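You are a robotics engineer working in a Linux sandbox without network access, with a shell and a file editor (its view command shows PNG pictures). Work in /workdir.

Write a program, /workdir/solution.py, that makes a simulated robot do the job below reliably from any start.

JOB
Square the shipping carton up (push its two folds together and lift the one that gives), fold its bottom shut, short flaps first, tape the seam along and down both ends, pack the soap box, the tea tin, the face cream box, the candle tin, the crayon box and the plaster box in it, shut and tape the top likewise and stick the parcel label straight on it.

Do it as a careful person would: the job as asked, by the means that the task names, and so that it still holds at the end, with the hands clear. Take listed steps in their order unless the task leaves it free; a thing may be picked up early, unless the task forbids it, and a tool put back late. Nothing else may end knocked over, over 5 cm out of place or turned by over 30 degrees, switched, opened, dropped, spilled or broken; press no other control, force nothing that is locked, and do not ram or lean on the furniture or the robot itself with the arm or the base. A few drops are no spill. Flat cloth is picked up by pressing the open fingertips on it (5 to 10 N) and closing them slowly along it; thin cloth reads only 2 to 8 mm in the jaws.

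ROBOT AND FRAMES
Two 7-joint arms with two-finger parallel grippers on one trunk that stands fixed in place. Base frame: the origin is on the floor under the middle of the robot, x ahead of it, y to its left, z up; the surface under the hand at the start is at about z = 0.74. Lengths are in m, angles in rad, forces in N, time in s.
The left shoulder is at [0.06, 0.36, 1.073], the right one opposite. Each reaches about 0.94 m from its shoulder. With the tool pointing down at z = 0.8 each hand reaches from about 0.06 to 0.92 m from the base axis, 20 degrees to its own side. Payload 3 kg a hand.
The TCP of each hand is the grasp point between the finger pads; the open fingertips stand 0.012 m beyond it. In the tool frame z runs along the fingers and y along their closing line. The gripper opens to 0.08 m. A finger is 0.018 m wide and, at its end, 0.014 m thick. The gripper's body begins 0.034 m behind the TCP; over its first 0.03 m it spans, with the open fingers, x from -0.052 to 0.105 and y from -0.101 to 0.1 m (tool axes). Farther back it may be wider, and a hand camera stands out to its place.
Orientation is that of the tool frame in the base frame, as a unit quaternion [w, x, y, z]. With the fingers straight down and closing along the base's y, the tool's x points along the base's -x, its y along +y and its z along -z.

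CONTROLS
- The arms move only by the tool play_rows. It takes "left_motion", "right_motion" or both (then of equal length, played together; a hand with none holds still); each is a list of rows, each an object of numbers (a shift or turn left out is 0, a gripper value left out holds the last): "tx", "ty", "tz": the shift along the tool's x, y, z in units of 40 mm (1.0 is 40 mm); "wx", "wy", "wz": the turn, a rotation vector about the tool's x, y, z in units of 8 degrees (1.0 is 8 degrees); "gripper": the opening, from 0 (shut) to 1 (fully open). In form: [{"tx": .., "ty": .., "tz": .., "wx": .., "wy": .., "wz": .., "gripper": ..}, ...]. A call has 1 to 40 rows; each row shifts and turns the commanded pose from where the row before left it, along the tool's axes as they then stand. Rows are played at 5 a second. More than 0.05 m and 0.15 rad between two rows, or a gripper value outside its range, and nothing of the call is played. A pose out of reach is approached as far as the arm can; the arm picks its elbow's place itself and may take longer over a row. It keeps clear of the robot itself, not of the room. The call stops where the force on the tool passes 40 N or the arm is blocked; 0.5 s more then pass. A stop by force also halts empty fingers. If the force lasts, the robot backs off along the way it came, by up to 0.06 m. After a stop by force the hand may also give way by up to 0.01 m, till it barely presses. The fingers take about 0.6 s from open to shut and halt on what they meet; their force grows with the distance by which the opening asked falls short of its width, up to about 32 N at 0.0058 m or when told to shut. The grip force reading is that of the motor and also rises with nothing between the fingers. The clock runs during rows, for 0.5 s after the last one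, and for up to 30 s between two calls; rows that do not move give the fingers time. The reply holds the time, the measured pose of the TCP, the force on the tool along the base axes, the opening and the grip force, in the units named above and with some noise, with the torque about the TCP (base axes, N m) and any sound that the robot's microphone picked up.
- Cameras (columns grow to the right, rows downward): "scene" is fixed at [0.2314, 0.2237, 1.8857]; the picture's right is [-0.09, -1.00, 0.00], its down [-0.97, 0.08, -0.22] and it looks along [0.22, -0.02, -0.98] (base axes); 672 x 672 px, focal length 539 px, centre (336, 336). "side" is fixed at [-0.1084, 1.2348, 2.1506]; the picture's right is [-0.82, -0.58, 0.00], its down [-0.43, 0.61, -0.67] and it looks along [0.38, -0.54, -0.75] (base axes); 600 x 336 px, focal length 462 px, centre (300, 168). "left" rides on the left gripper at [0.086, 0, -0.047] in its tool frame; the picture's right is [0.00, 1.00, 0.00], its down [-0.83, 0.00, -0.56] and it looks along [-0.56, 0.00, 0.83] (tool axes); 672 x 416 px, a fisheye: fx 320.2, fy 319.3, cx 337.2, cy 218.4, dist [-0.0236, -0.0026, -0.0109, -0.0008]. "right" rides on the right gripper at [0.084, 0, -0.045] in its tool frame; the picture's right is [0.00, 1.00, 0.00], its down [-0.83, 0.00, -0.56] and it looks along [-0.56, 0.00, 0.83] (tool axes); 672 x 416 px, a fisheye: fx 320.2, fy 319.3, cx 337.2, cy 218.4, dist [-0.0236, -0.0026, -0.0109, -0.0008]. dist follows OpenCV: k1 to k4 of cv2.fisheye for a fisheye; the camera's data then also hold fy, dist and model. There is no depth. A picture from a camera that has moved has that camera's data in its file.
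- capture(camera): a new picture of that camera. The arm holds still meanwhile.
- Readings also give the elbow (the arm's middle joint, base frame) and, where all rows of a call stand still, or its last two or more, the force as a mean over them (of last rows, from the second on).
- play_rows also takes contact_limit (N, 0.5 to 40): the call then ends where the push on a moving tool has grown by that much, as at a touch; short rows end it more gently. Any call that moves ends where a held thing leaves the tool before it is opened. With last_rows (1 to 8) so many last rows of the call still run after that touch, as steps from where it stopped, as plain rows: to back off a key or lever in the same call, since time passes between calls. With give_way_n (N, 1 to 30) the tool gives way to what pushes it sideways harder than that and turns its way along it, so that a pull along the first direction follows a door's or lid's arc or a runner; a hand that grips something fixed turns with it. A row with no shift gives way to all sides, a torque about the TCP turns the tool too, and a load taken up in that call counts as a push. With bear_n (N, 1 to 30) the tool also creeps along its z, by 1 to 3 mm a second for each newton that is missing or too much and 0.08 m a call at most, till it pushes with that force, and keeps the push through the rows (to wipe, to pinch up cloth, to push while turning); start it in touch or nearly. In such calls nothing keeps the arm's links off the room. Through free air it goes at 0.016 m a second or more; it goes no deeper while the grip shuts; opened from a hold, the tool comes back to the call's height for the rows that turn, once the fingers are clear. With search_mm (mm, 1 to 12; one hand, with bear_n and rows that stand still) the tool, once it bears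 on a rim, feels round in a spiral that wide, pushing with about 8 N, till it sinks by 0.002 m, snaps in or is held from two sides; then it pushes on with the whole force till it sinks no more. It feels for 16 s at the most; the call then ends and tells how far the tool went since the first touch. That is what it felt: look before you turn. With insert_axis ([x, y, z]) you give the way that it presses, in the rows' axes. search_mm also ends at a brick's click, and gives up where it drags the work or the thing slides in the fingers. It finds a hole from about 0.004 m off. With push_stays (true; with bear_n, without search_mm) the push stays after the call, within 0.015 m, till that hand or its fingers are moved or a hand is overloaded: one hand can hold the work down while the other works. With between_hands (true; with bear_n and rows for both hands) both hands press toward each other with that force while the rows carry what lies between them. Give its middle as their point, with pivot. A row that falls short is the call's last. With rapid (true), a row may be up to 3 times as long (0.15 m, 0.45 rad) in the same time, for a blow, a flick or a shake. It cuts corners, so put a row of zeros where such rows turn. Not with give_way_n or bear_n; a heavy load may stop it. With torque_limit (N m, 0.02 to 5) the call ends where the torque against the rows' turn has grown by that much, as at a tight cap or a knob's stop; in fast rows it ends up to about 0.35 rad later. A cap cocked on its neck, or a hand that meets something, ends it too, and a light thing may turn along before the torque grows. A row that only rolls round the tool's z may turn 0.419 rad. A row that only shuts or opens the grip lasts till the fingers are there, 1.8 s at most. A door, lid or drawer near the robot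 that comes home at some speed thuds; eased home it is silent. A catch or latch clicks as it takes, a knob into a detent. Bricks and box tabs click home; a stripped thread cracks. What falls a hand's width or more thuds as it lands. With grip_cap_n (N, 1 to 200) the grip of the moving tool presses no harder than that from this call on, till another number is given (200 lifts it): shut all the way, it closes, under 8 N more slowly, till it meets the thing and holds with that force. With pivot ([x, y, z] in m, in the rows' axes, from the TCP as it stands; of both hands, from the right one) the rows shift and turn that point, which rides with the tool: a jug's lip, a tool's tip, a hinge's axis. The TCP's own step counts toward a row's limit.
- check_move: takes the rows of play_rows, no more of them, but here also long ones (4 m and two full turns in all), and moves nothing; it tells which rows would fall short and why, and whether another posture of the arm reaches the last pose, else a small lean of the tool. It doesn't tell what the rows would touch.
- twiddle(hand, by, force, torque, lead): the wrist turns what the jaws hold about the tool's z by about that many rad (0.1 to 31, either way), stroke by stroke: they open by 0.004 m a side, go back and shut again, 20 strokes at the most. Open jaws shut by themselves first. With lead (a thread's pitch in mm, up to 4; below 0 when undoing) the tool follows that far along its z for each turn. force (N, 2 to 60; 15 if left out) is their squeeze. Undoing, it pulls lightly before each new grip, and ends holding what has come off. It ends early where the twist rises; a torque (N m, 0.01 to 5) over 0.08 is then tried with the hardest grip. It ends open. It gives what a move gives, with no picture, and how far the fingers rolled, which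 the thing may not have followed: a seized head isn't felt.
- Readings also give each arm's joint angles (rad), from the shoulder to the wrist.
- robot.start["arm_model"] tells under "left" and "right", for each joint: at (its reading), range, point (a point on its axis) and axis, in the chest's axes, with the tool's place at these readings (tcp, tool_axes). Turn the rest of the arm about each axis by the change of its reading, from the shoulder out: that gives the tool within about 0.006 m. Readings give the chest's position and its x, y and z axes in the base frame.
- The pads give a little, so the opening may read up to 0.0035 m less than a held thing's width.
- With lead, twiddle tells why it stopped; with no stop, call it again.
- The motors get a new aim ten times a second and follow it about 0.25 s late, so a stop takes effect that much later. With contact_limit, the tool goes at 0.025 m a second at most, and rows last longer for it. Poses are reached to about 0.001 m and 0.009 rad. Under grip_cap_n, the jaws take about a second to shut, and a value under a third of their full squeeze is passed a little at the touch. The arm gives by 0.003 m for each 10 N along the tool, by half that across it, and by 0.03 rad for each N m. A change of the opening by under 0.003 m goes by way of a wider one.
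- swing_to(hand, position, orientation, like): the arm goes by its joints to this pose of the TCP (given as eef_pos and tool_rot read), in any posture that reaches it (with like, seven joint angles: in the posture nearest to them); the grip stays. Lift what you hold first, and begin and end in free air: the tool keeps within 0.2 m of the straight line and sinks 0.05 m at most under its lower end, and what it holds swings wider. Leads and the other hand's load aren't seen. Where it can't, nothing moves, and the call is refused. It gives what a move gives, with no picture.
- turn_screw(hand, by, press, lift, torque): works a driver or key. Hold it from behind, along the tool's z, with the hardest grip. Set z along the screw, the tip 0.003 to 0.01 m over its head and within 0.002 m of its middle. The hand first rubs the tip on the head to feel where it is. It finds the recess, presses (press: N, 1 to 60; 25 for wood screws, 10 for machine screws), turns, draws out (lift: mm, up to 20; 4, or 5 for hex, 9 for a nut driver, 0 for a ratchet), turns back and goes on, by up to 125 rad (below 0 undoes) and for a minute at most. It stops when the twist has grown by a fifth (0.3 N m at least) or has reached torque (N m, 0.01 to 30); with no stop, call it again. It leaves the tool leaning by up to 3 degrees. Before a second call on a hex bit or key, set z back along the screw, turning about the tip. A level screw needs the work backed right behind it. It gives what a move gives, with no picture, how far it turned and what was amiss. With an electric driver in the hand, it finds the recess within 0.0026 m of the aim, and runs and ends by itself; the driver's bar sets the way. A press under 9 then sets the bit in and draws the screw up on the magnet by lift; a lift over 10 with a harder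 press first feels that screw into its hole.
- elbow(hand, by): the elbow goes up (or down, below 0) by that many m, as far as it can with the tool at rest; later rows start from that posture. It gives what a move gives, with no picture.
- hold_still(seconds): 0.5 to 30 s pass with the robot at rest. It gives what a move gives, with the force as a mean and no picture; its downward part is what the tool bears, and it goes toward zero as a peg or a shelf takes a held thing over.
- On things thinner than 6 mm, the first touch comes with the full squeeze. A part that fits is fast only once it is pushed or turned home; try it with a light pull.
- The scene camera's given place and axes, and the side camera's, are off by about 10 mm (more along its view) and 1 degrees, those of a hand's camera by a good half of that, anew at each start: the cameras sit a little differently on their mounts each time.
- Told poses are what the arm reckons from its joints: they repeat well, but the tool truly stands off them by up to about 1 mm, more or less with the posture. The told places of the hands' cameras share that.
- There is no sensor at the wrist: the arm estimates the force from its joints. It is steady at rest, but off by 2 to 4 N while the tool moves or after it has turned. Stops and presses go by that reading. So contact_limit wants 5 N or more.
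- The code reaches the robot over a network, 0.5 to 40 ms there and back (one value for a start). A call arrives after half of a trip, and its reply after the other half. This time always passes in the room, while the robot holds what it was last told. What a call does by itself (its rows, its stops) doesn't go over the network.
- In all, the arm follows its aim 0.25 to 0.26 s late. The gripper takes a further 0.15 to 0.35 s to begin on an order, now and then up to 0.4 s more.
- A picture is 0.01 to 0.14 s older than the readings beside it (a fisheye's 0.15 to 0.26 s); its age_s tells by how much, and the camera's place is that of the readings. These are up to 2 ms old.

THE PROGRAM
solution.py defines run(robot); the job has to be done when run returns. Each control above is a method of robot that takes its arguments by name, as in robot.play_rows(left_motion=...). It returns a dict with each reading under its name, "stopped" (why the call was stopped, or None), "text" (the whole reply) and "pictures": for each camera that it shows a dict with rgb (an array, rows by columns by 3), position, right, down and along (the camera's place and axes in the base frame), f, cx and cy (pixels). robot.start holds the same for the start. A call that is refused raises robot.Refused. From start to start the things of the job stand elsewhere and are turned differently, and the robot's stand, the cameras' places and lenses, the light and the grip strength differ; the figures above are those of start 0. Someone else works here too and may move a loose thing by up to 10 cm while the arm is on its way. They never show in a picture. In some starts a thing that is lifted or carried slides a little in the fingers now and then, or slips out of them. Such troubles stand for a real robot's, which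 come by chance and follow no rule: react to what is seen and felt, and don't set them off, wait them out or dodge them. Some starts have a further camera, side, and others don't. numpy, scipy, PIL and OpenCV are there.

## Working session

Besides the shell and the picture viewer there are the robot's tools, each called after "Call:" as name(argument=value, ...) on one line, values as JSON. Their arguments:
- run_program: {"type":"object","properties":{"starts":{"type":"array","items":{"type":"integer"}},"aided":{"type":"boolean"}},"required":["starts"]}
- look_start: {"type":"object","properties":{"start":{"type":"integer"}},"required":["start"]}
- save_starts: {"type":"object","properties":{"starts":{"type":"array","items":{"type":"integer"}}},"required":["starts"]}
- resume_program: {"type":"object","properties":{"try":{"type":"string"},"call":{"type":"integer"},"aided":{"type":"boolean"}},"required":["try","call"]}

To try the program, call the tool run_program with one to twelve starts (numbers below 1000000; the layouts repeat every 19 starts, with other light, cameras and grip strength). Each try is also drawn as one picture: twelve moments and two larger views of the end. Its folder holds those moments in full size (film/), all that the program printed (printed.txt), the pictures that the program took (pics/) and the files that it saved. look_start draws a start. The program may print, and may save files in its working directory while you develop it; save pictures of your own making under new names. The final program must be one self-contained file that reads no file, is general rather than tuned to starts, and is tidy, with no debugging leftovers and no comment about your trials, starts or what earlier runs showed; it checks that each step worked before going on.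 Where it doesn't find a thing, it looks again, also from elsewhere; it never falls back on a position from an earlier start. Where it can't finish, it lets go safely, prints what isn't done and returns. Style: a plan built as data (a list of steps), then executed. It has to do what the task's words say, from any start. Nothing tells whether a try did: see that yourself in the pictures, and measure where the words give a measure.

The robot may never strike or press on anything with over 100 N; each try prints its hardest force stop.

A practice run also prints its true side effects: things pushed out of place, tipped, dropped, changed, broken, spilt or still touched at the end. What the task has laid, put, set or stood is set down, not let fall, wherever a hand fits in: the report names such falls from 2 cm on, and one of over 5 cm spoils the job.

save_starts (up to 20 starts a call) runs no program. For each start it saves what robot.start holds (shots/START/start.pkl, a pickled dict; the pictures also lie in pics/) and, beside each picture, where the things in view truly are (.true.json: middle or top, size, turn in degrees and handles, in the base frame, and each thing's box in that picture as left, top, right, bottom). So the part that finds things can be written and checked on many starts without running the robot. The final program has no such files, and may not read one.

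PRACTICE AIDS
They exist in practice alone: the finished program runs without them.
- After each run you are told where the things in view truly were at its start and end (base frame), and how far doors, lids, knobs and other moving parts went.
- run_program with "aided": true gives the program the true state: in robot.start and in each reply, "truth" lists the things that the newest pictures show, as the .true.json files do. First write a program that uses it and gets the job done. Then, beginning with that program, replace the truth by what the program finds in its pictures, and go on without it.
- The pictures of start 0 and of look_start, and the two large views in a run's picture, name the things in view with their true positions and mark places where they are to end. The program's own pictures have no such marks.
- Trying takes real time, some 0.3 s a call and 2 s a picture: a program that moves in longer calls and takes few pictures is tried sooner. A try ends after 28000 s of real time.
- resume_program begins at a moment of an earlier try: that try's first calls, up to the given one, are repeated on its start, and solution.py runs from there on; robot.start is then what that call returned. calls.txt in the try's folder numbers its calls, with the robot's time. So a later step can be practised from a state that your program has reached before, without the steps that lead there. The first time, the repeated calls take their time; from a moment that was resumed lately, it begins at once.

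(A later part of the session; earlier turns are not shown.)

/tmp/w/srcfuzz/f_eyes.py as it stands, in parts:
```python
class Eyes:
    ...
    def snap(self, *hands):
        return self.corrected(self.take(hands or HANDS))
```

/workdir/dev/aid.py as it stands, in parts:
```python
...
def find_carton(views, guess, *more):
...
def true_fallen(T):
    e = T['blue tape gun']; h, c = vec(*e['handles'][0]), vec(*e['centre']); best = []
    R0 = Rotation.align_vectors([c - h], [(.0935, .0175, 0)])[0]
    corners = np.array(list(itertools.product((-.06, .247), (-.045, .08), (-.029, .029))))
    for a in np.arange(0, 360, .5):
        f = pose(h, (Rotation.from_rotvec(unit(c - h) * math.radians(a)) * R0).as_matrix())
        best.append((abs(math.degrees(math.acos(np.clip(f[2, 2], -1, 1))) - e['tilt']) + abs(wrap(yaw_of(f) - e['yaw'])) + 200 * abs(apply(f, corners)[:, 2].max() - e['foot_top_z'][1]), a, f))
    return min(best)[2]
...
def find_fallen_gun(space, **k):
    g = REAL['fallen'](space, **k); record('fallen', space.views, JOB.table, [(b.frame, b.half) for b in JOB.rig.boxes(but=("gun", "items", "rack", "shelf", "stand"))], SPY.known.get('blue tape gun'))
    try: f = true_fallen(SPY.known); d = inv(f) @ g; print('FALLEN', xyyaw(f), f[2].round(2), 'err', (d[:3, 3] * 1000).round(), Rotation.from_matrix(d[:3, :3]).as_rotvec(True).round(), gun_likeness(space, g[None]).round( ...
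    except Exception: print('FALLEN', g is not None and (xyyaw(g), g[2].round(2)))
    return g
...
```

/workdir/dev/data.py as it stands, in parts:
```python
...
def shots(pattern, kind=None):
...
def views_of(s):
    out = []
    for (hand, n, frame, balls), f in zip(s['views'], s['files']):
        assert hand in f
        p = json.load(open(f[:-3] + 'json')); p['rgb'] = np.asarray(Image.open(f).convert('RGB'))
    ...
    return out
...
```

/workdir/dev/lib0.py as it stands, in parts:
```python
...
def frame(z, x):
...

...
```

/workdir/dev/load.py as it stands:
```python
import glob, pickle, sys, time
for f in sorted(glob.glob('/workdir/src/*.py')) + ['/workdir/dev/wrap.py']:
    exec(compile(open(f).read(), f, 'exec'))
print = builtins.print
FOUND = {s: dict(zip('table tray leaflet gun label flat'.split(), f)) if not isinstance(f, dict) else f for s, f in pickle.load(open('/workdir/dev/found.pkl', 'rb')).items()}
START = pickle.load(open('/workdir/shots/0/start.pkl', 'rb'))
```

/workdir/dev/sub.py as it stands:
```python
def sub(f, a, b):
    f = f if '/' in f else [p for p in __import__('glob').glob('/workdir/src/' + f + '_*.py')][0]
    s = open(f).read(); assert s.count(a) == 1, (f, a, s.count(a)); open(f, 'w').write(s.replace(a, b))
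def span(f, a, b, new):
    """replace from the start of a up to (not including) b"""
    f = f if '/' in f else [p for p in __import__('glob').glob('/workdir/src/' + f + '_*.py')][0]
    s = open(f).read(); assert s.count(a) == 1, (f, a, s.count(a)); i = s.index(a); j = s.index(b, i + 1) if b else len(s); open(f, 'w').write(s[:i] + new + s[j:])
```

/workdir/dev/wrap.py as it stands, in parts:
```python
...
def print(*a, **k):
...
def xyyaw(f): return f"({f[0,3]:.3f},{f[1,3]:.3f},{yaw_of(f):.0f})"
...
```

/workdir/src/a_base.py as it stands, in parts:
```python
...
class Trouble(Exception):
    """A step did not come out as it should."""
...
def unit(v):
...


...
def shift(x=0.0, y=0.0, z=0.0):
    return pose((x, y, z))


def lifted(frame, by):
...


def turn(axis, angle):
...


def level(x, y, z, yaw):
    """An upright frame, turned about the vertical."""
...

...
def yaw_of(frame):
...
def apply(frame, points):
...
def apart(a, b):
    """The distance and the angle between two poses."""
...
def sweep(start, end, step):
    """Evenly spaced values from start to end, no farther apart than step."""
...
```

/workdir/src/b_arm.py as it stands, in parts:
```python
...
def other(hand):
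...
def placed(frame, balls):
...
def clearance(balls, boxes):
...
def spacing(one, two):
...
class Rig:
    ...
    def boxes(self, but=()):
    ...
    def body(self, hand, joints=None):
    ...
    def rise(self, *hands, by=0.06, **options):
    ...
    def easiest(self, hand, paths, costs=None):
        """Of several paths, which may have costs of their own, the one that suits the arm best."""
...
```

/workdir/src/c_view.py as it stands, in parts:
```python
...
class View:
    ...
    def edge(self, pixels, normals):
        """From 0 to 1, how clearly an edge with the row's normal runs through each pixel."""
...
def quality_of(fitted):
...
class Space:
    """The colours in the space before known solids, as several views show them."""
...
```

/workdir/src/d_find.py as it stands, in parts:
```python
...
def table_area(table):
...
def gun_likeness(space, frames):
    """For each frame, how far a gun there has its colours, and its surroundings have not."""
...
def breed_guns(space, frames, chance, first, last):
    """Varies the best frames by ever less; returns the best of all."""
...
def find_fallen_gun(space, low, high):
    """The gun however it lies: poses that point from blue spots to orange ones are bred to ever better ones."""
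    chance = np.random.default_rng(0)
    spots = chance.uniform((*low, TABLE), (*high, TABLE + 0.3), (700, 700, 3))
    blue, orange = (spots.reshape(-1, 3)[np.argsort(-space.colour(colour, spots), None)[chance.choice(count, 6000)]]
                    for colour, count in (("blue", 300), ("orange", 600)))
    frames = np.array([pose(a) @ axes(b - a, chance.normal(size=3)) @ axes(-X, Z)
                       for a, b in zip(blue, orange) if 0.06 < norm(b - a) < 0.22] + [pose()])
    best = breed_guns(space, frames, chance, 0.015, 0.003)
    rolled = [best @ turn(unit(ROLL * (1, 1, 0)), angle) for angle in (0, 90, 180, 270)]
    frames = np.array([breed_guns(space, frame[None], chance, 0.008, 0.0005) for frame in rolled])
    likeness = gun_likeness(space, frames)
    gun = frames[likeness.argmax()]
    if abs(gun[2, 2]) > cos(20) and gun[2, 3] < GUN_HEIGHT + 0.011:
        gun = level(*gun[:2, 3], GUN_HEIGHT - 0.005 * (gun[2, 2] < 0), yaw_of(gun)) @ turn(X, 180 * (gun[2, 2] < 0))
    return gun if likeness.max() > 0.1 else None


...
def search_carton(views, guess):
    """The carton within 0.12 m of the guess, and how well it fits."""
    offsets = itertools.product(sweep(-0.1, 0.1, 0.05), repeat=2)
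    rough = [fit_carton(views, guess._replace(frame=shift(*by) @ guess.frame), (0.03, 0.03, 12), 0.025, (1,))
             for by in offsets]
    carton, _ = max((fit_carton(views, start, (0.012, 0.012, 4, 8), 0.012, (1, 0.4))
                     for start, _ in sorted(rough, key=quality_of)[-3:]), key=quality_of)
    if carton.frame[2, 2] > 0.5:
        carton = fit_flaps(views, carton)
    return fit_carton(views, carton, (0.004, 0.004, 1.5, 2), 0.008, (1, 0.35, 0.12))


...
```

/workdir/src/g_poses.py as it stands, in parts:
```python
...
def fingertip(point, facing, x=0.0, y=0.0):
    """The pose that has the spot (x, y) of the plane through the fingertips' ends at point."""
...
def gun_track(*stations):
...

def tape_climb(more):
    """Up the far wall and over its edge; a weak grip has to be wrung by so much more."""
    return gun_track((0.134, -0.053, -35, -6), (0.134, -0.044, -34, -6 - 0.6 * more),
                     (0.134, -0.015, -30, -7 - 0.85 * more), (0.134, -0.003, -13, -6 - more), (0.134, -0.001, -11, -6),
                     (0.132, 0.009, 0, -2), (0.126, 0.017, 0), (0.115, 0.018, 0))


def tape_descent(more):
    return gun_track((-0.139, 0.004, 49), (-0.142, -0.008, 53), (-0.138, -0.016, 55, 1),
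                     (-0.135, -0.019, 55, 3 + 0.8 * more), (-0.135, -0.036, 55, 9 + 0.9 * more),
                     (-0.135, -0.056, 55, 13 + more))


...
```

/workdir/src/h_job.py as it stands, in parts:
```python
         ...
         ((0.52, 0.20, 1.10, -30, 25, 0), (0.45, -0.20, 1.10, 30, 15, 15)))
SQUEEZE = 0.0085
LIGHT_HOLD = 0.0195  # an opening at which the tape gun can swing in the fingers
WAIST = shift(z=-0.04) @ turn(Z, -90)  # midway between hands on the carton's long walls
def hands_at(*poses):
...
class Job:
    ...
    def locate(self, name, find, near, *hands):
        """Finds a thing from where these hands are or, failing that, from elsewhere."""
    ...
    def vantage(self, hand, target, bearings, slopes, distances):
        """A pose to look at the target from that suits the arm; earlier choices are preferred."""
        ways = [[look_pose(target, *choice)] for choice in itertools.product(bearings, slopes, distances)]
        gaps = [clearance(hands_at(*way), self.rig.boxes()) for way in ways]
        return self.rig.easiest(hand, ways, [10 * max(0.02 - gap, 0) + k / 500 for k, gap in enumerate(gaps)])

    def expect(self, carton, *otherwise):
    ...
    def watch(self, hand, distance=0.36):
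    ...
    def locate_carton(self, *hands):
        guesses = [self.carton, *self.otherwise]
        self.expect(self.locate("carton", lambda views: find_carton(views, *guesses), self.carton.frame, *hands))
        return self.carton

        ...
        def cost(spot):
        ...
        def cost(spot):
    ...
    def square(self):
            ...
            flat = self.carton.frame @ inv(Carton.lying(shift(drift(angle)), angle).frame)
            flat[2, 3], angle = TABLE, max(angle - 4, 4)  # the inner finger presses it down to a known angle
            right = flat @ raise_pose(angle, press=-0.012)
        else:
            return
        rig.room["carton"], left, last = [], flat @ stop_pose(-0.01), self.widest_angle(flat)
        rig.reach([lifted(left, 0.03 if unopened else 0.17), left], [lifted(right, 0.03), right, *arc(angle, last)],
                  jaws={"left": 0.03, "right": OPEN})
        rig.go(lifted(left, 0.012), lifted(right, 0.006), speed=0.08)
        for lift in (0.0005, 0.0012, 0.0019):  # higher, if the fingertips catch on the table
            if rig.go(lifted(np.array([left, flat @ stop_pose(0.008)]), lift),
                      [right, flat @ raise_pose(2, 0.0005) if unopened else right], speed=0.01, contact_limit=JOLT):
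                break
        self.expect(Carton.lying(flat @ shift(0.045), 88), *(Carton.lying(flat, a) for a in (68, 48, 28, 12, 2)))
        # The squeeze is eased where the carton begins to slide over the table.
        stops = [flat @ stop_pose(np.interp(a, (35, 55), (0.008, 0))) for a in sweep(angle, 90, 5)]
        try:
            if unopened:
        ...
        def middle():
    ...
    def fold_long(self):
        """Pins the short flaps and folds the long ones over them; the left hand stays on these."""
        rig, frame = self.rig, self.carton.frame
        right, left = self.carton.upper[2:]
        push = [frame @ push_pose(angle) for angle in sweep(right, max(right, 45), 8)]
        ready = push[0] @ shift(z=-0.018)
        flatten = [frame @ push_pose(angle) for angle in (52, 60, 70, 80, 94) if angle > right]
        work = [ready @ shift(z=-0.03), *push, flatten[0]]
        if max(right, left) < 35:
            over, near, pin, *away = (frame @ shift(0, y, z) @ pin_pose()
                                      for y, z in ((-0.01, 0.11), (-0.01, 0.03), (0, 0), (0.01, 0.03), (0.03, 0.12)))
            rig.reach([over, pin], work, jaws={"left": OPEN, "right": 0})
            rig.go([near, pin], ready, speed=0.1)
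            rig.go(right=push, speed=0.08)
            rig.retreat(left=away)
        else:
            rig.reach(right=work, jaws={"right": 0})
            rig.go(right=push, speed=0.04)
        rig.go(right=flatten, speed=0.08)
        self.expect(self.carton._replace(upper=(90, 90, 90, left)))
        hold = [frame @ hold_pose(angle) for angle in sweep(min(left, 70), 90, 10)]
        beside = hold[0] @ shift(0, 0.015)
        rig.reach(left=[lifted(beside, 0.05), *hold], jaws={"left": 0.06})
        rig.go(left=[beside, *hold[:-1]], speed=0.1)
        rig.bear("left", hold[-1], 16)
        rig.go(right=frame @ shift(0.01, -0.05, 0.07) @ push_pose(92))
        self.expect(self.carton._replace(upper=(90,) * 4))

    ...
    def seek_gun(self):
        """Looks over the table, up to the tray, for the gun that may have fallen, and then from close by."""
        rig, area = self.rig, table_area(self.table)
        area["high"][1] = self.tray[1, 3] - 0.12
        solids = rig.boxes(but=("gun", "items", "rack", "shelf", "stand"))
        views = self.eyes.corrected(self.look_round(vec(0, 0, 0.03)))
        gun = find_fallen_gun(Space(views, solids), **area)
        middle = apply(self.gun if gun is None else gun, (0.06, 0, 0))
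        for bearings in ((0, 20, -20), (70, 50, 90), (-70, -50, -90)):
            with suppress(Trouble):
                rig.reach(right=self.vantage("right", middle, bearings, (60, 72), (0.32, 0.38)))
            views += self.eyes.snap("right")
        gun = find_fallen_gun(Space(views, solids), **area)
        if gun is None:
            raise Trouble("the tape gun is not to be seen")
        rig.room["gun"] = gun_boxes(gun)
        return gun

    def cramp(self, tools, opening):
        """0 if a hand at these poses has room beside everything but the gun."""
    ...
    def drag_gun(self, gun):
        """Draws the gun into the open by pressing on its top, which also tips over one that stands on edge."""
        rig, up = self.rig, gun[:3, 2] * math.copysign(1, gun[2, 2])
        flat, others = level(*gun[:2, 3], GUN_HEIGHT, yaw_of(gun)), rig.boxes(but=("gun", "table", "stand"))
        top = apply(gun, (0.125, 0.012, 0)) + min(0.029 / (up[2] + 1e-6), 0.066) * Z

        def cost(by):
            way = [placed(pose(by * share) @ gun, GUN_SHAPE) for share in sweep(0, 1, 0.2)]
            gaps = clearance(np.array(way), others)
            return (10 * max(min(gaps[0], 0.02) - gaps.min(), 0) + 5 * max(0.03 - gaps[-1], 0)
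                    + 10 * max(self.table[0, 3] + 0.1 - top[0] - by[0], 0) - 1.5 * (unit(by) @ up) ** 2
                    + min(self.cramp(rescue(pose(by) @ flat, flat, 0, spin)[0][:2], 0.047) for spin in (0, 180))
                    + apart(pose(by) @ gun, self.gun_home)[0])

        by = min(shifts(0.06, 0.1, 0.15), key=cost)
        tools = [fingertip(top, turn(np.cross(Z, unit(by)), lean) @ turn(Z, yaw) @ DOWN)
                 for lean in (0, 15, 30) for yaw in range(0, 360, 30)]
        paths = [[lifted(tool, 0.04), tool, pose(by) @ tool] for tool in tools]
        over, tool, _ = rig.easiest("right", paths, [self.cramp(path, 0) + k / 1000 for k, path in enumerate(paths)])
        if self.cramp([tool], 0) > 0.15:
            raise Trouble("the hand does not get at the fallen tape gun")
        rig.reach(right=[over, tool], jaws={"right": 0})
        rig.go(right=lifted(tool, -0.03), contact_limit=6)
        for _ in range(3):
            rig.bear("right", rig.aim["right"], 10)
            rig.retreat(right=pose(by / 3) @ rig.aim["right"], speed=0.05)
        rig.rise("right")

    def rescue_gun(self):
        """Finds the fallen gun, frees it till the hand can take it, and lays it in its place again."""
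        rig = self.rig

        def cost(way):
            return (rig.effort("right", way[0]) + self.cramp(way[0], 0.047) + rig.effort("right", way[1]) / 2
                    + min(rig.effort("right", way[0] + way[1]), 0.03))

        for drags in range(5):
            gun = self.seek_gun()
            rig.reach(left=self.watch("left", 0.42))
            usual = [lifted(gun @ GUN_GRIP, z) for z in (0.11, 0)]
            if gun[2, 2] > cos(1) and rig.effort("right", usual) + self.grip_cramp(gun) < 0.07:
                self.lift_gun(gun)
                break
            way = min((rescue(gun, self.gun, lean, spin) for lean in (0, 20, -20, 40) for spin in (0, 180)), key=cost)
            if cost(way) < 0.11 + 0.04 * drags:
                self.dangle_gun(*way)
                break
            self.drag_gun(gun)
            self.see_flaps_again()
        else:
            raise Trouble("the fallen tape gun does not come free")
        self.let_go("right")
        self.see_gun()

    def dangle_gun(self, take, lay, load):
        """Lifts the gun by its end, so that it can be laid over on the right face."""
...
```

View /workdir/pics/m.png

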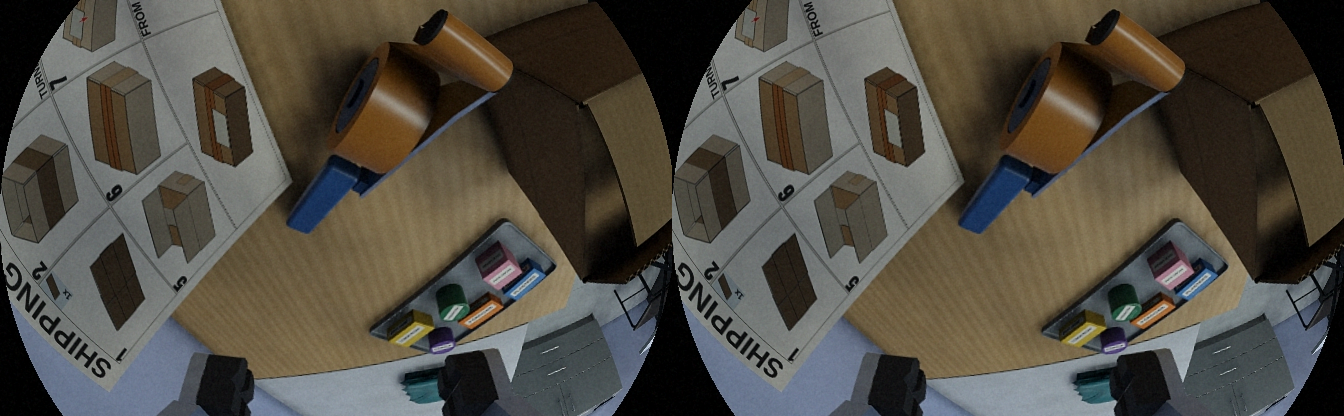

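```bash
cd /workdir; python3 - <<'E'
exec(open('/workdir/dev/sub.py').read())
sub('d','''    best = breed_guns(space, frames, chance, 0.015, 0.003)
    rolled = [best @ turn(unit(ROLL * (1, 1, 0)), angle) for angle in (0, 90, 180, 270)]
    frames = np.array([breed_guns(space, frame[None], chance, 0.008, 0.0005) for frame in rolled])
    likeness = gun_likeness(space, frames)
    gun = frames[likeness.argmax()]
''','''    gun = breed_guns(space, frames, chance, 0.015, 0.003)
    for angles, reach in (((0, 90, 180, 270), 0.008), ((0, -35, 35), 0.003)):
        rolled = [gun @ turn(unit(ROLL * (1, 1, 0)), angle) for angle in angles]
        frames = np.array([breed_guns(space, frame[None], chance, reach, 0.0005) for frame in rolled])
        likeness = gun_likeness(space, frames)
        gun = frames[likeness.argmax()]
''')
sub('d','''    offsets = itertools.product(sweep(-0.1, 0.1, 0.05), repeat=2)
''','''    def merit(fitted):
        return quality_of(fitted) - 0.5 * apart(fitted[0].frame, guess.frame)[0]

    offsets = itertools.product(sweep(-0.1, 0.1, 0.05), repeat=2)
''')
sub('d','''sorted(rough, key=quality_of)[-3:]), key=quality_of)''','''sorted(rough, key=merit)[-4:]), key=merit)''')
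sub('h','''        guesses = [self.carton, *self.otherwise]
        self.expect(self.locate("carton", lambda views: find_carton(views, *guesses), self.carton.frame, *hands))
''','''        """Finds the carton; one view alone is not believed if it has the carton far from where it was."""
        seen = []

        def find(views):
            seen.extend(views)
            carton = find_carton(seen[-2:], self.carton, *self.otherwise)
            doubtful = carton and len(seen) == 1 and apart(carton.frame, self.carton.frame)[0] > 0.025
            return None if doubtful else carton

        self.expect(self.locate("carton", find, self.carton.frame, *hands))
''')
sub('h','''for angle in (52, 60, 70, 80, 94) if angle > right]''','''for angle in (52, 60, 70, 80, 94) if angle > min(right, 79)]''')
sub('h','''            rig.go([near, pin], ready, speed=0.1)
''','''            rig.go([near, lifted(pin, 0.014)], ready, speed=0.1)
            rig.go(left=pin, contact_limit=JOLT)
''')
sub('h','''        rig.go(right=flatten, speed=0.08)
        self.expect(self.carton._replace(upper=(90, 90, 90, left)))
''','''        self.expect(self.carton._replace(upper=(90, 90, 90, left)))
        rig.go(right=flatten[:-1], speed=0.08)
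        rig.go(right=flatten[-1], contact_limit=20)
''')
sub('h','''        rig.go(lifted(left, 0.012), lifted(right, 0.006), speed=0.08)
''','''        rig.go(left=lifted(left, 0.012), speed=0.08)
        if not rig.go(right=lifted(right, 0.006), contact_limit=20):
            raise Trouble("the right hand has no room beside the carton")
''')
sub('h','''        gaps = [clearance(hands_at(*way), self.rig.boxes()) for way in ways]
''','''        beside = self.rig.body(other(hand))[0]
        gaps = [min(clearance(hands_at(*way), self.rig.boxes()), spacing(hands_at(*way), beside) - 0.06)
                for way in ways]
''')
sub('h','''        for bearings in ((0, 20, -20), (70, 50, 90), (-70, -50, -90)):
            with suppress(Trouble):
                rig.reach(right=self.vantage("right", middle, bearings, (60, 72), (0.32, 0.38)))
            views += self.eyes.snap("right")
''','''        hand = "left" if middle[1] > 0.08 else "right"
        rig.reach(*(shift(*station[:3]) @ DOWN for station in APART))
        for bearings in ((0, 20, -20), (70, 50, 90, 30), (-70, -50, -90, -30)):
            with suppress(Trouble):
                rig.reach(**{hand: self.vantage(hand, middle, bearings, (60, 72), (0.32, 0.38))})
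                views += self.eyes.snap(hand)
''')
sub('h','rig.reach(*(shift(*station[:3]) @ DOWN for station in APART))','rig.reach(*HANDS_APART)')
sub('h','SQUEEZE = 0.0085\n','HANDS_APART = (shift(0.42, 0.5, 1.14) @ DOWN, shift(0.42, -0.22, 1.14) @ DOWN)\nSQUEEZE = 0.0085\n')
sub('h','''        """Draws the gun into the open by pressing on its top, which also tips over one that stands on edge."""''','''        """Draws the gun into the open by pressing on its top."""''')
sub('h',''' - 1.5 * (unit(by) @ up) ** 2
''','''
''')
sub('h','''    def rescue_gun(self):''','''    def topple_gun(self, gun):
        """Pushes a gun that stands on edge over by its roll: to where there is room, and face up if it may be."""
        rig, paths, costs = self.rig, [], []
        roll = level(*apply(gun, ROLL * (1, 1, 0)), yaw_of(gun))
        away = np.cross(unit((roll[:3, 3] - rig.arms["right"].shoulder) * (1, 1, 0)), Z)
        for side, yaw, lean in itertools.product((-1, 1), (0, 180), (0, 20)):
            facing = turn(away, lean) @ turn(Z, yaw_of(gun) + yaw) @ DOWN
            paths.append([fingertip(apply(roll, (0, side * y, z)), facing)
                          for y, z in ((-0.06, 0.1), (-0.06, 0.038), (-0.03, 0.038), (0.02, 0.042))])
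            room = clearance(placed(roll, np.array([(0, side * 0.08, 0, 0.06)])), rig.boxes(but=("gun", "table")))
            costs.append(self.cramp(paths[-1], 0) + 5 * max(-room, 0) + lean / 1000
                         + 0.05 * (side * roll[:3, 1] @ gun[:3, 2] > 0))
        path = rig.easiest("right", paths, costs)
        rig.reach(right=path, jaws={"right": 0})
        rig.go(right=path[1:], contact_limit=10)
        rig.rise("right")

    def rescue_gun(self):''')
sub('h','''            rig.reach(left=self.watch("left", 0.42))
            usual''','''            rig.reach(left=HANDS_APART[0])
            usual''')
sub('h','''            if cost(way) < 0.11 + 0.04 * drags:
                self.dangle_gun(*way)
                break
            self.drag_gun(gun)
''','''            if cost(way) < 0.11 + 0.04 * drags:
                self.dangle_gun(*way)
                break
            if abs(gun[2, 2]) < 0.4 and drags % 3 < 2:
                self.topple_gun(gun)
            else:
                self.drag_gun(gun)
''')
E
grep -n "def spacing" -A8 src/*.py | cut -d- -f3-; cat > /tmp/tf.py <<'E'
exec(open('/workdir/dev/data.py').read())
import sys
for s in list(shots(sys.argv[1],'fallen'))[:int(sys.argv[2])]:
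    v=views_of(s); table,boxes,e=s['args']; sp=Space(v,[Box(f,-h,h) for f,h in boxes]); a=table_area(table); a['high'][1]=.42
    t=time.time(); g=find_fallen_gun(sp,**a); f=true_fallen({'blue tape gun':e}); d=inv(f)@g
    print(s['name'],len(v),xyyaw(g),g[2].round(2),(d[:3,3]*1000).round(),Rotation.from_matrix(d[:3,:3]).as_rotvec(True).round(),gun_likeness(sp,np.array([g,f])).round(2),round(time.time()-t),flush=True)
E
OMP_NUM_THREADS=1 python3 /tmp/tf.py 082_start1014 8 & OMP_NUM_THREADS=1 python3 /tmp/tf.py 082_start1007 2; wait
```

```text
src/b_arm.py:39:def spacing(one, two):
    a, b = one[..., :, None, :], two[..., None, :, :]
    return (norm(a[..., :3] - b[..., :3], axis=-1) - a[..., 3] - b[..., 3]).min((-1, -2))


def hand_balls(opening=OPEN):
    fingers = [(0, side * (opening / 2 + y), z, radius) for side in (-1, 1)
               for y, z, radius in ((0.007, 0.002, 0.011), (0.016, -0.02, 0.013))]
    return np.array(fingers + beads((0, -0.08, -0.056), (0, 0.08, -0.056), 0.024)
082_1007:57 step 29 10 (0.325,-0.226,5) [0.   0.   1.   0.77] [3. 1. 0.] [0. 0. 1.] [0.41 0.4 ] 7
082_1014:24 step 9 10 (0.748,0.180,-140) [ 0.43 -0.75 -0.5   0.77] [ 248.  266. -278.] [-69.  25. -91.] [0.25 0.  ] 8
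082_1007:58 step 29 13 (0.323,-0.226,4) [0.   0.   1.   0.77] [1. 1. 0.] [0. 0. 0.] [0.5  0.49] 10
082_1014:25 step 9 13 (0.748,0.179,-140) [ 0.42 -0.75 -0.51  0.77] [-0. -1. -0.] [-35.   3.  -3.] [0.25 0.22] 11
082_1014:27 step 9 10 (0.738,0.232,-139) [ 0.38 -0.91 -0.14  0.77] [ 1. -2. -1.] [-8. -1. -1.] [0.22 0.19] 8
082_1014:28 step 9 13 (0.735,0.229,-140) [ 0.37 -0.93  0.1   0.77] [ 4.  2. -1.] [ 6.  0. -1.] [0.28 0.25] 9
082_1014:30 step 9 10 (0.726,0.285,-143) [ 0.41 -0.75 -0.52  0.77] [ 0. -3. -0.] [-35.   3.  -2.] [0.2  0.16] 7
082_1014:31 step 9 13 (0.725,0.284,-144) [ 0.42 -0.76 -0.49  0.78] [ 2. -4. -0.] [-34.   4.  -3.] [0.21 0.17] 9
082_1014:33 step 9 10 (0.751,0.235,-138) [ 0.39 -0.91 -0.1   0.77] [1. 0. 2.] [-7.  1. -2.] [0.23 0.19] 8
082_1014:34 step 9 13 (0.749,0.239,-141) [ 0.4  -0.81 -0.43  0.78] [ 3. -6. -3.] [-29.   4.  -2.] [0.26 0.2 ] 10
```

```bash
cd /workdir; python3 - <<'E'
exec(open('/workdir/dev/sub.py').read())
sub('h','if abs(gun[2, 2]) < 0.4 and drags % 3 < 2:','if abs(gun[2, 2]) < 0.65 and gun[2, 3] < GUN_HEIGHT + 0.02 and drags % 3 < 2:')
E
(dev/dryall 0 4 5 7 9 16 23 33 > /tmp/dry.out 2>&1 &) ; dev/res "082_1012:9:13"
```

```text
082_start1012 call 106
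2837 solution.py
```

Call:
resume_program(try="082_start1012", call=106, aided=true)

```text
start 1012: the program ran to its end; ended at 302 s after 47 calls; force stops 0; side effects: none; picture: runs/085_start1012/film.png
truly, at the start (base frame, m): shipping carton middle [0.583, 0.26, 0.742], turned -90.0 degrees; soap box middle [0.706, 0.693, 0.758], turned -45.0 degrees; shipping carton inside top [0.538, 0.26, 0.828], turned -90.0 degrees; tea tin middle [0.773, 0.619, 0.765], turned -28.0 degrees; face cream box middle [0.84, 0.545, 0.765], turned -52.0 degrees; candle tin middle [0.642, 0.635, 0.761], turned -83.0 degrees; crayon box middle [0.709, 0.561, 0.754], turned -50.0 degrees; plaster box middle [0.776, 0.487, 0.757], turned -44.0 degrees; parcel label middle [0.632, -0.28, 0.815], turned -90.0 degrees; shipping carton back wall middle [0.583, 0.09, 0.752], turned to 178.0 degrees (shut 90.0, open 0.0); shipping carton back bottom flap middle [0.489, 0.09, 0.752], turned to 0.0 degrees (shut 90.0, open 0.0); blue tape gun middle [0.598, -0.125, 0.769], turned 0.0 degrees; shipping carton back top flap middle [0.677, 0.09, 0.752], turned to 0.0 degrees (shut 90.0, open 0.0); shipping carton left bottom flap middle [0.493, 0.295, 0.749], turned to 0.0 degrees (shut 90.0, open 0.0); shipping carton front bottom flap middle [0.489, 0.26, 0.742], turned to 0.0 degrees (shut 90.0, open 0.0); shipping carton left wall middle [0.583, 0.295, 0.749], turned to 2.0 degrees (shut 90.0, open 0.0)
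truly, at the end (base frame, m): shipping carton middle [0.508, 0.172, 0.876], turned -179.0 degrees; soap box middle [0.706, 0.693, 0.758], turned -45.0 degrees; shipping carton inside top [0.509, 0.085, 0.921], turned -179.0 degrees; tea tin middle [0.773, 0.619, 0.765], turned -28.0 degrees; face cream box middle [0.84, 0.545, 0.765], turned -52.0 degrees; candle tin middle [0.642, 0.635, 0.761], turned -83.0 degrees; crayon box middle [0.709, 0.561, 0.754], turned -50.0 degrees; plaster box middle [0.776, 0.487, 0.757], turned -44.0 degrees; parcel label middle [0.632, -0.28, 0.815], turned -90.0 degrees; shipping carton left bottom flap middle [0.586, 0.087, 0.923], turned to 90.0 degrees (shut 90.0, open 0.0); shipping carton left wall middle [0.63, 0.087, 0.876], turned to 89.2 degrees (shut 90.0, open 0.0); shipping carton front bottom flap middle [0.508, 0.129, 0.927], turned to 90.2 degrees (shut 90.0, open 0.0); shipping carton right bottom flap middle [0.429, 0.084, 0.923], turned to 90.0 degrees (shut 90.0, open 0.0); shipping carton back bottom flap middle [0.507, 0.042, 0.927], turned to 90.2 degrees (shut 90.0, open 0.0); shipping carton right wall middle [0.386, 0.083, 0.876], turned to 89.2 degrees (shut 90.0, open 0.0); shipping carton back wall middle [0.508, -0.002, 0.876], turned to 90.8 degrees (shut 90.0, open 0.0)
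truly, parts that move: shipping carton back wall turns from 90 (shut) to 0 (open) degrees: 178 at the start, 45 to 178 on the way, 90.8 at the end; shipping carton back bottom flap turns from 90 (shut) to 0 (open) degrees: 0 at the start, -0.9 to 90.3 on the way, 90.2 at the end; shipping carton back top flap turns from 90 (shut) to 0 (open) degrees: 0 at the start, -0.6 to 4.1 on the way, 1.3 at the end; shipping carton left bottom flap turns from 90 (shut) to 0 (open) degrees: 0 at the start, 0 to 128.1 on the way, 90 at the end; shipping carton front bottom flap turns from 90 (shut) to 0 (open) degrees: 0 at the start, -1.5 to 90.3 on the way, 90.2 at the end; shipping carton left wall turns from 90 (shut) to 0 (open) degrees: 2 at the start, 2 to 135 on the way, 89.2 at the end; shipping carton left top flap turns from 90 (shut) to 0 (open) degrees: 0 at the start, 0 to 0 on the way, -0 at the end; shipping carton front top flap turns from 90 (shut) to 0 (open) degrees: 0 at the start, -1.1 to 2.7 on the way, 1.2 at the end
flaws [] left 0
```

```bash
cd /workdir; cat /tmp/dry.out; dev/lg 085_start1012 9 13 | cut -c1-170 | grep -v " L("
```

```text
0 total t=679 swings=25 calls=448 edge 0.25 work (0.376,0.144,14)
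5 2 make room round the flat carton t=12 swings=0 cpu=1.3 {'r rack': (-0.018, 3, 273)}  (0.567,0.264,-95)
5 37 press the label down t=31 swings=3 cpu=1.1 {'r rack': (-0.024, 3, 1009)}  (0.520,0.084,-2)
5 38 check the label t=12 swings=2 cpu=1.9 {'r rack': (-0.022, 3, 1019, 131)}  (0.520,0.084,-2)
5 total t=641 swings=19 calls=413 edge 0.4 work (0.520,0.084,-2)
9 7 fold the bottom's long flaps t=33 swings=1 cpu=3.7 {'arms': (-0.003, 'l7-4', 501)}  (0.393,0.133,12)
9 total t=639 swings=19 calls=413 edge 0.3 work (0.393,0.133,12)
23 NUDGE [ 0.049 -0.015  0.05 ] (0.723,0.177,10)
23 1 make room for taping t=19 swings=0 cpu=0.4 {'l leaflet': (-0.032, 7, 228)}  (0.404,0.260,-97)
23 total t=645 swings=18 calls=422 edge 0.25 work (0.393,0.133,12)
4 total t=583 swings=7 calls=387 edge 0.45 work (0.564,0.034,-8)
7 total t=627 swings=15 calls=407 edge 0.35 work (0.418,0.134,10)
16 NUDGE [0.086 0.185 0.05 ] (0.679,0.064,-2)
16 NUDGE [0.037 0.172 0.05 ] (0.689,0.069,-5)
16 1 make room for taping t=55 swings=4 cpu=2.7 {'l leaflet': (-0.053, 7, 228)}  (0.384,0.136,-74)
16 30 start the tape on the top's far end t=20 swings=1 cpu=7.7 {'r leaflet': (-0.007, 7, 714)}  (0.375,0.145,14)
16 total t=710 swings=28 calls=460 edge 0.25 work (0.375,0.145,14)
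33 total t=609 swings=13 calls=395 edge 0.45 work (0.564,0.034,-8)
--- 085_start1012
== 9 take the tape gun (call 106,cpu 1,18:45)
 #107 play11 t=214.7 R(.574,-.140,.925) F(-1,2,-1) o45.4 | C=507,167,876,-179,90 
GUN (.505,-.140,0) err [1. 2.] 0
 #110 play3 t=217.8 R(.545,-.140,.806) F(0,1,-0) o45.4 | 
 #111 play2 t=220.3 R(.545,-.139,.755) F(-1,0,-1) o45.4 | 
 #112 play1 t=222.1 R(.546,-.140,.754) F(-1,-1,-1) o22.0 M.1 | bluet@r=41,1,-15,18,-15 
 #113 play3 t=223.4 R(.545,-.140,.865) F(-0,1,-5) o22.0 M.5 | bluet@r=38,-0,-21,18,-4 
== 10 start the tape on the bottom's far end (call 113,cpu 2,18:46)
WAY right .17 swings 1 [ .4 .3 .1 2.3 -0. .6 .4] [.1 .3 .2 1.7 1. 1.2 1.6]
 #114 play3 t=231.1 R(.545,-.139,.965) F(-1,-1,-4) o22.0 M.3 | 
 #115 swin t=233.8 R(.659,-.037,1.242) F(-4,0,-8) o22.0 M-.2 | 
 #116 play3 t=234.9 R(.659,-.037,1.142) F(-4,-0,-7) o22.0 M-.2 | 
 #117 swin t=235.7 R(.659,-.037,1.143) F(-4,-0,-7) o22.0 M-.2 | 
ANCHOR right .00 margin .50
 #118 play10 t=238.3 R(.659,-.031,1.087) F(-2,-2,-7) o22.0 M.0 | bluet@r=38,-0,-19,18,-7 
 #119 play1 t=239.0 R(.660,-.025,1.087) F(-3,-2,-7) o22.0 M.1 | bluet@r=39,0,-15,17,-13 
 #120 play10 t=241.7 R(.785,.096,1.018) F(-3,-0,-10) o22.0 M-.1 | 
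 #121 play30 t=248.2 R(.654,.096,1.142) F(-2,-0,-7) o22.0 M.2 | bluet@r=34,-0,-16,17,-13 heard: rip,rip,rip 
== 11 tape the bottom's seam and near end (call 121,cpu 8,18:47)
 #122 play1 t=248.9 R(.655,.095,1.142) F(-2,-1,-6) o22.0 M.1 | 
 #123 play1 t=249.7 R(.655,.095,1.142) F(0,-0,-4) o22.0 M.1 | 
 #124 play2 t=250.6 R(.654,.095,1.141) F(0,1,7) o22.0 M.2 d(0,1,6) | 
 #125 play3 t=251.8 R(.637,.096,1.141) F(2,0,4) o22.0 M.1 d(0,1,3) | heard: rip 
 #126 play5 t=253.3 R(.640,.095,1.106) F(-1,2,-0) o22.0 M.5 | heard: rip 
 #134 play23 t=266.9 R(.256,.096,1.098) F(1,0,-2) o22.0 M.4 | heard: rip,rip,rip 
 #135 play17 t=270.9 R(.225,.097,1.012) F(-3,-1,-1) o28.1 M1.2 d(-2,1,-1) | bluet@r=31,9,-16,-1,-15 heard: rip 
 #136 play8 t=273.0 R(.287,.096,1.064) F(-1,-2,-2) o28.4 M1.0 | heard: snap 
 #137 play6 t=275.1 R(.297,.096,1.165) F(1,1,-2) o24.8 M.2 | bluet@r=29,5,-16,7,-13 
== 12 put the tape gun back (call 138,cpu 8,18:49)
 #139 play20 t=281.6 R(.541,-.139,.865) F(1,-1,-1) o22.3 M.6 | btf=1 bluet@r=26,1,-18,17,2 
 #140 play3 t=286.4 R(.541,-.139,.756) F(0,1,1) o22.0 M-.2 | bluet@r=29,-0,-13,17,-13 
 #141 play1 t=287.6 R(.541,-.139,.756) F(1,2,1) o45.0 | bluet=512,-139,769,0,0 
 #142 play2 t=288.5 R(.541,-.140,.826) F(-0,2,-1) o45.0 | 
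 #143 play3 t=290.4 R(.575,-.139,.924) F(1,2,-0) o45.0 | 
GUN (.514,-.137,1) err [2. 2.] 1
== 13 check the bottom's tape (call 145,cpu 9,18:50)
CARTON (.508,.088,1) sk 1 [90 90 90 90] moved [8. 1.] err [-0. 3.] 0 0 0
TAPE [] 0000233334444444 999999999999 9988887888850000
```

```bash
cd /workdir; python3 - <<'E'
exec(open('/workdir/dev/sub.py').read())
s=open('/workdir/src/g_poses.py').read()
a=s.index('def tape_climb'); b=s.index('def tape_descent')
s=s[:a]+'''def tape_climb(more):
    """Up the far wall and over its edge.  A weak grip is wrung by so much more, which works the gun out a little."""
    out = 0.0003 * more
    return gun_track((0.134, -0.053, -35, -6), (0.134, -0.044, -34, -6 - 0.6 * more),
                     (0.134, out - 0.015, -30, -7 - 0.85 * more), (0.134, out - 0.003, -13, -6 - more),
                     (0.134, out - 0.001, -11, -6), (0.132, out + 0.009, 0, -2), (0.126, out + 0.017, 0),
                     (0.115, out + 0.018, 0))


'''+s[b:]
open('/workdir/src/g_poses.py','w').write(s)
E
cp -r src bak/src_1855; ./build dev/wrap.py dev/aid.py dev/exe.py
```

```text
2838 solution.py
```

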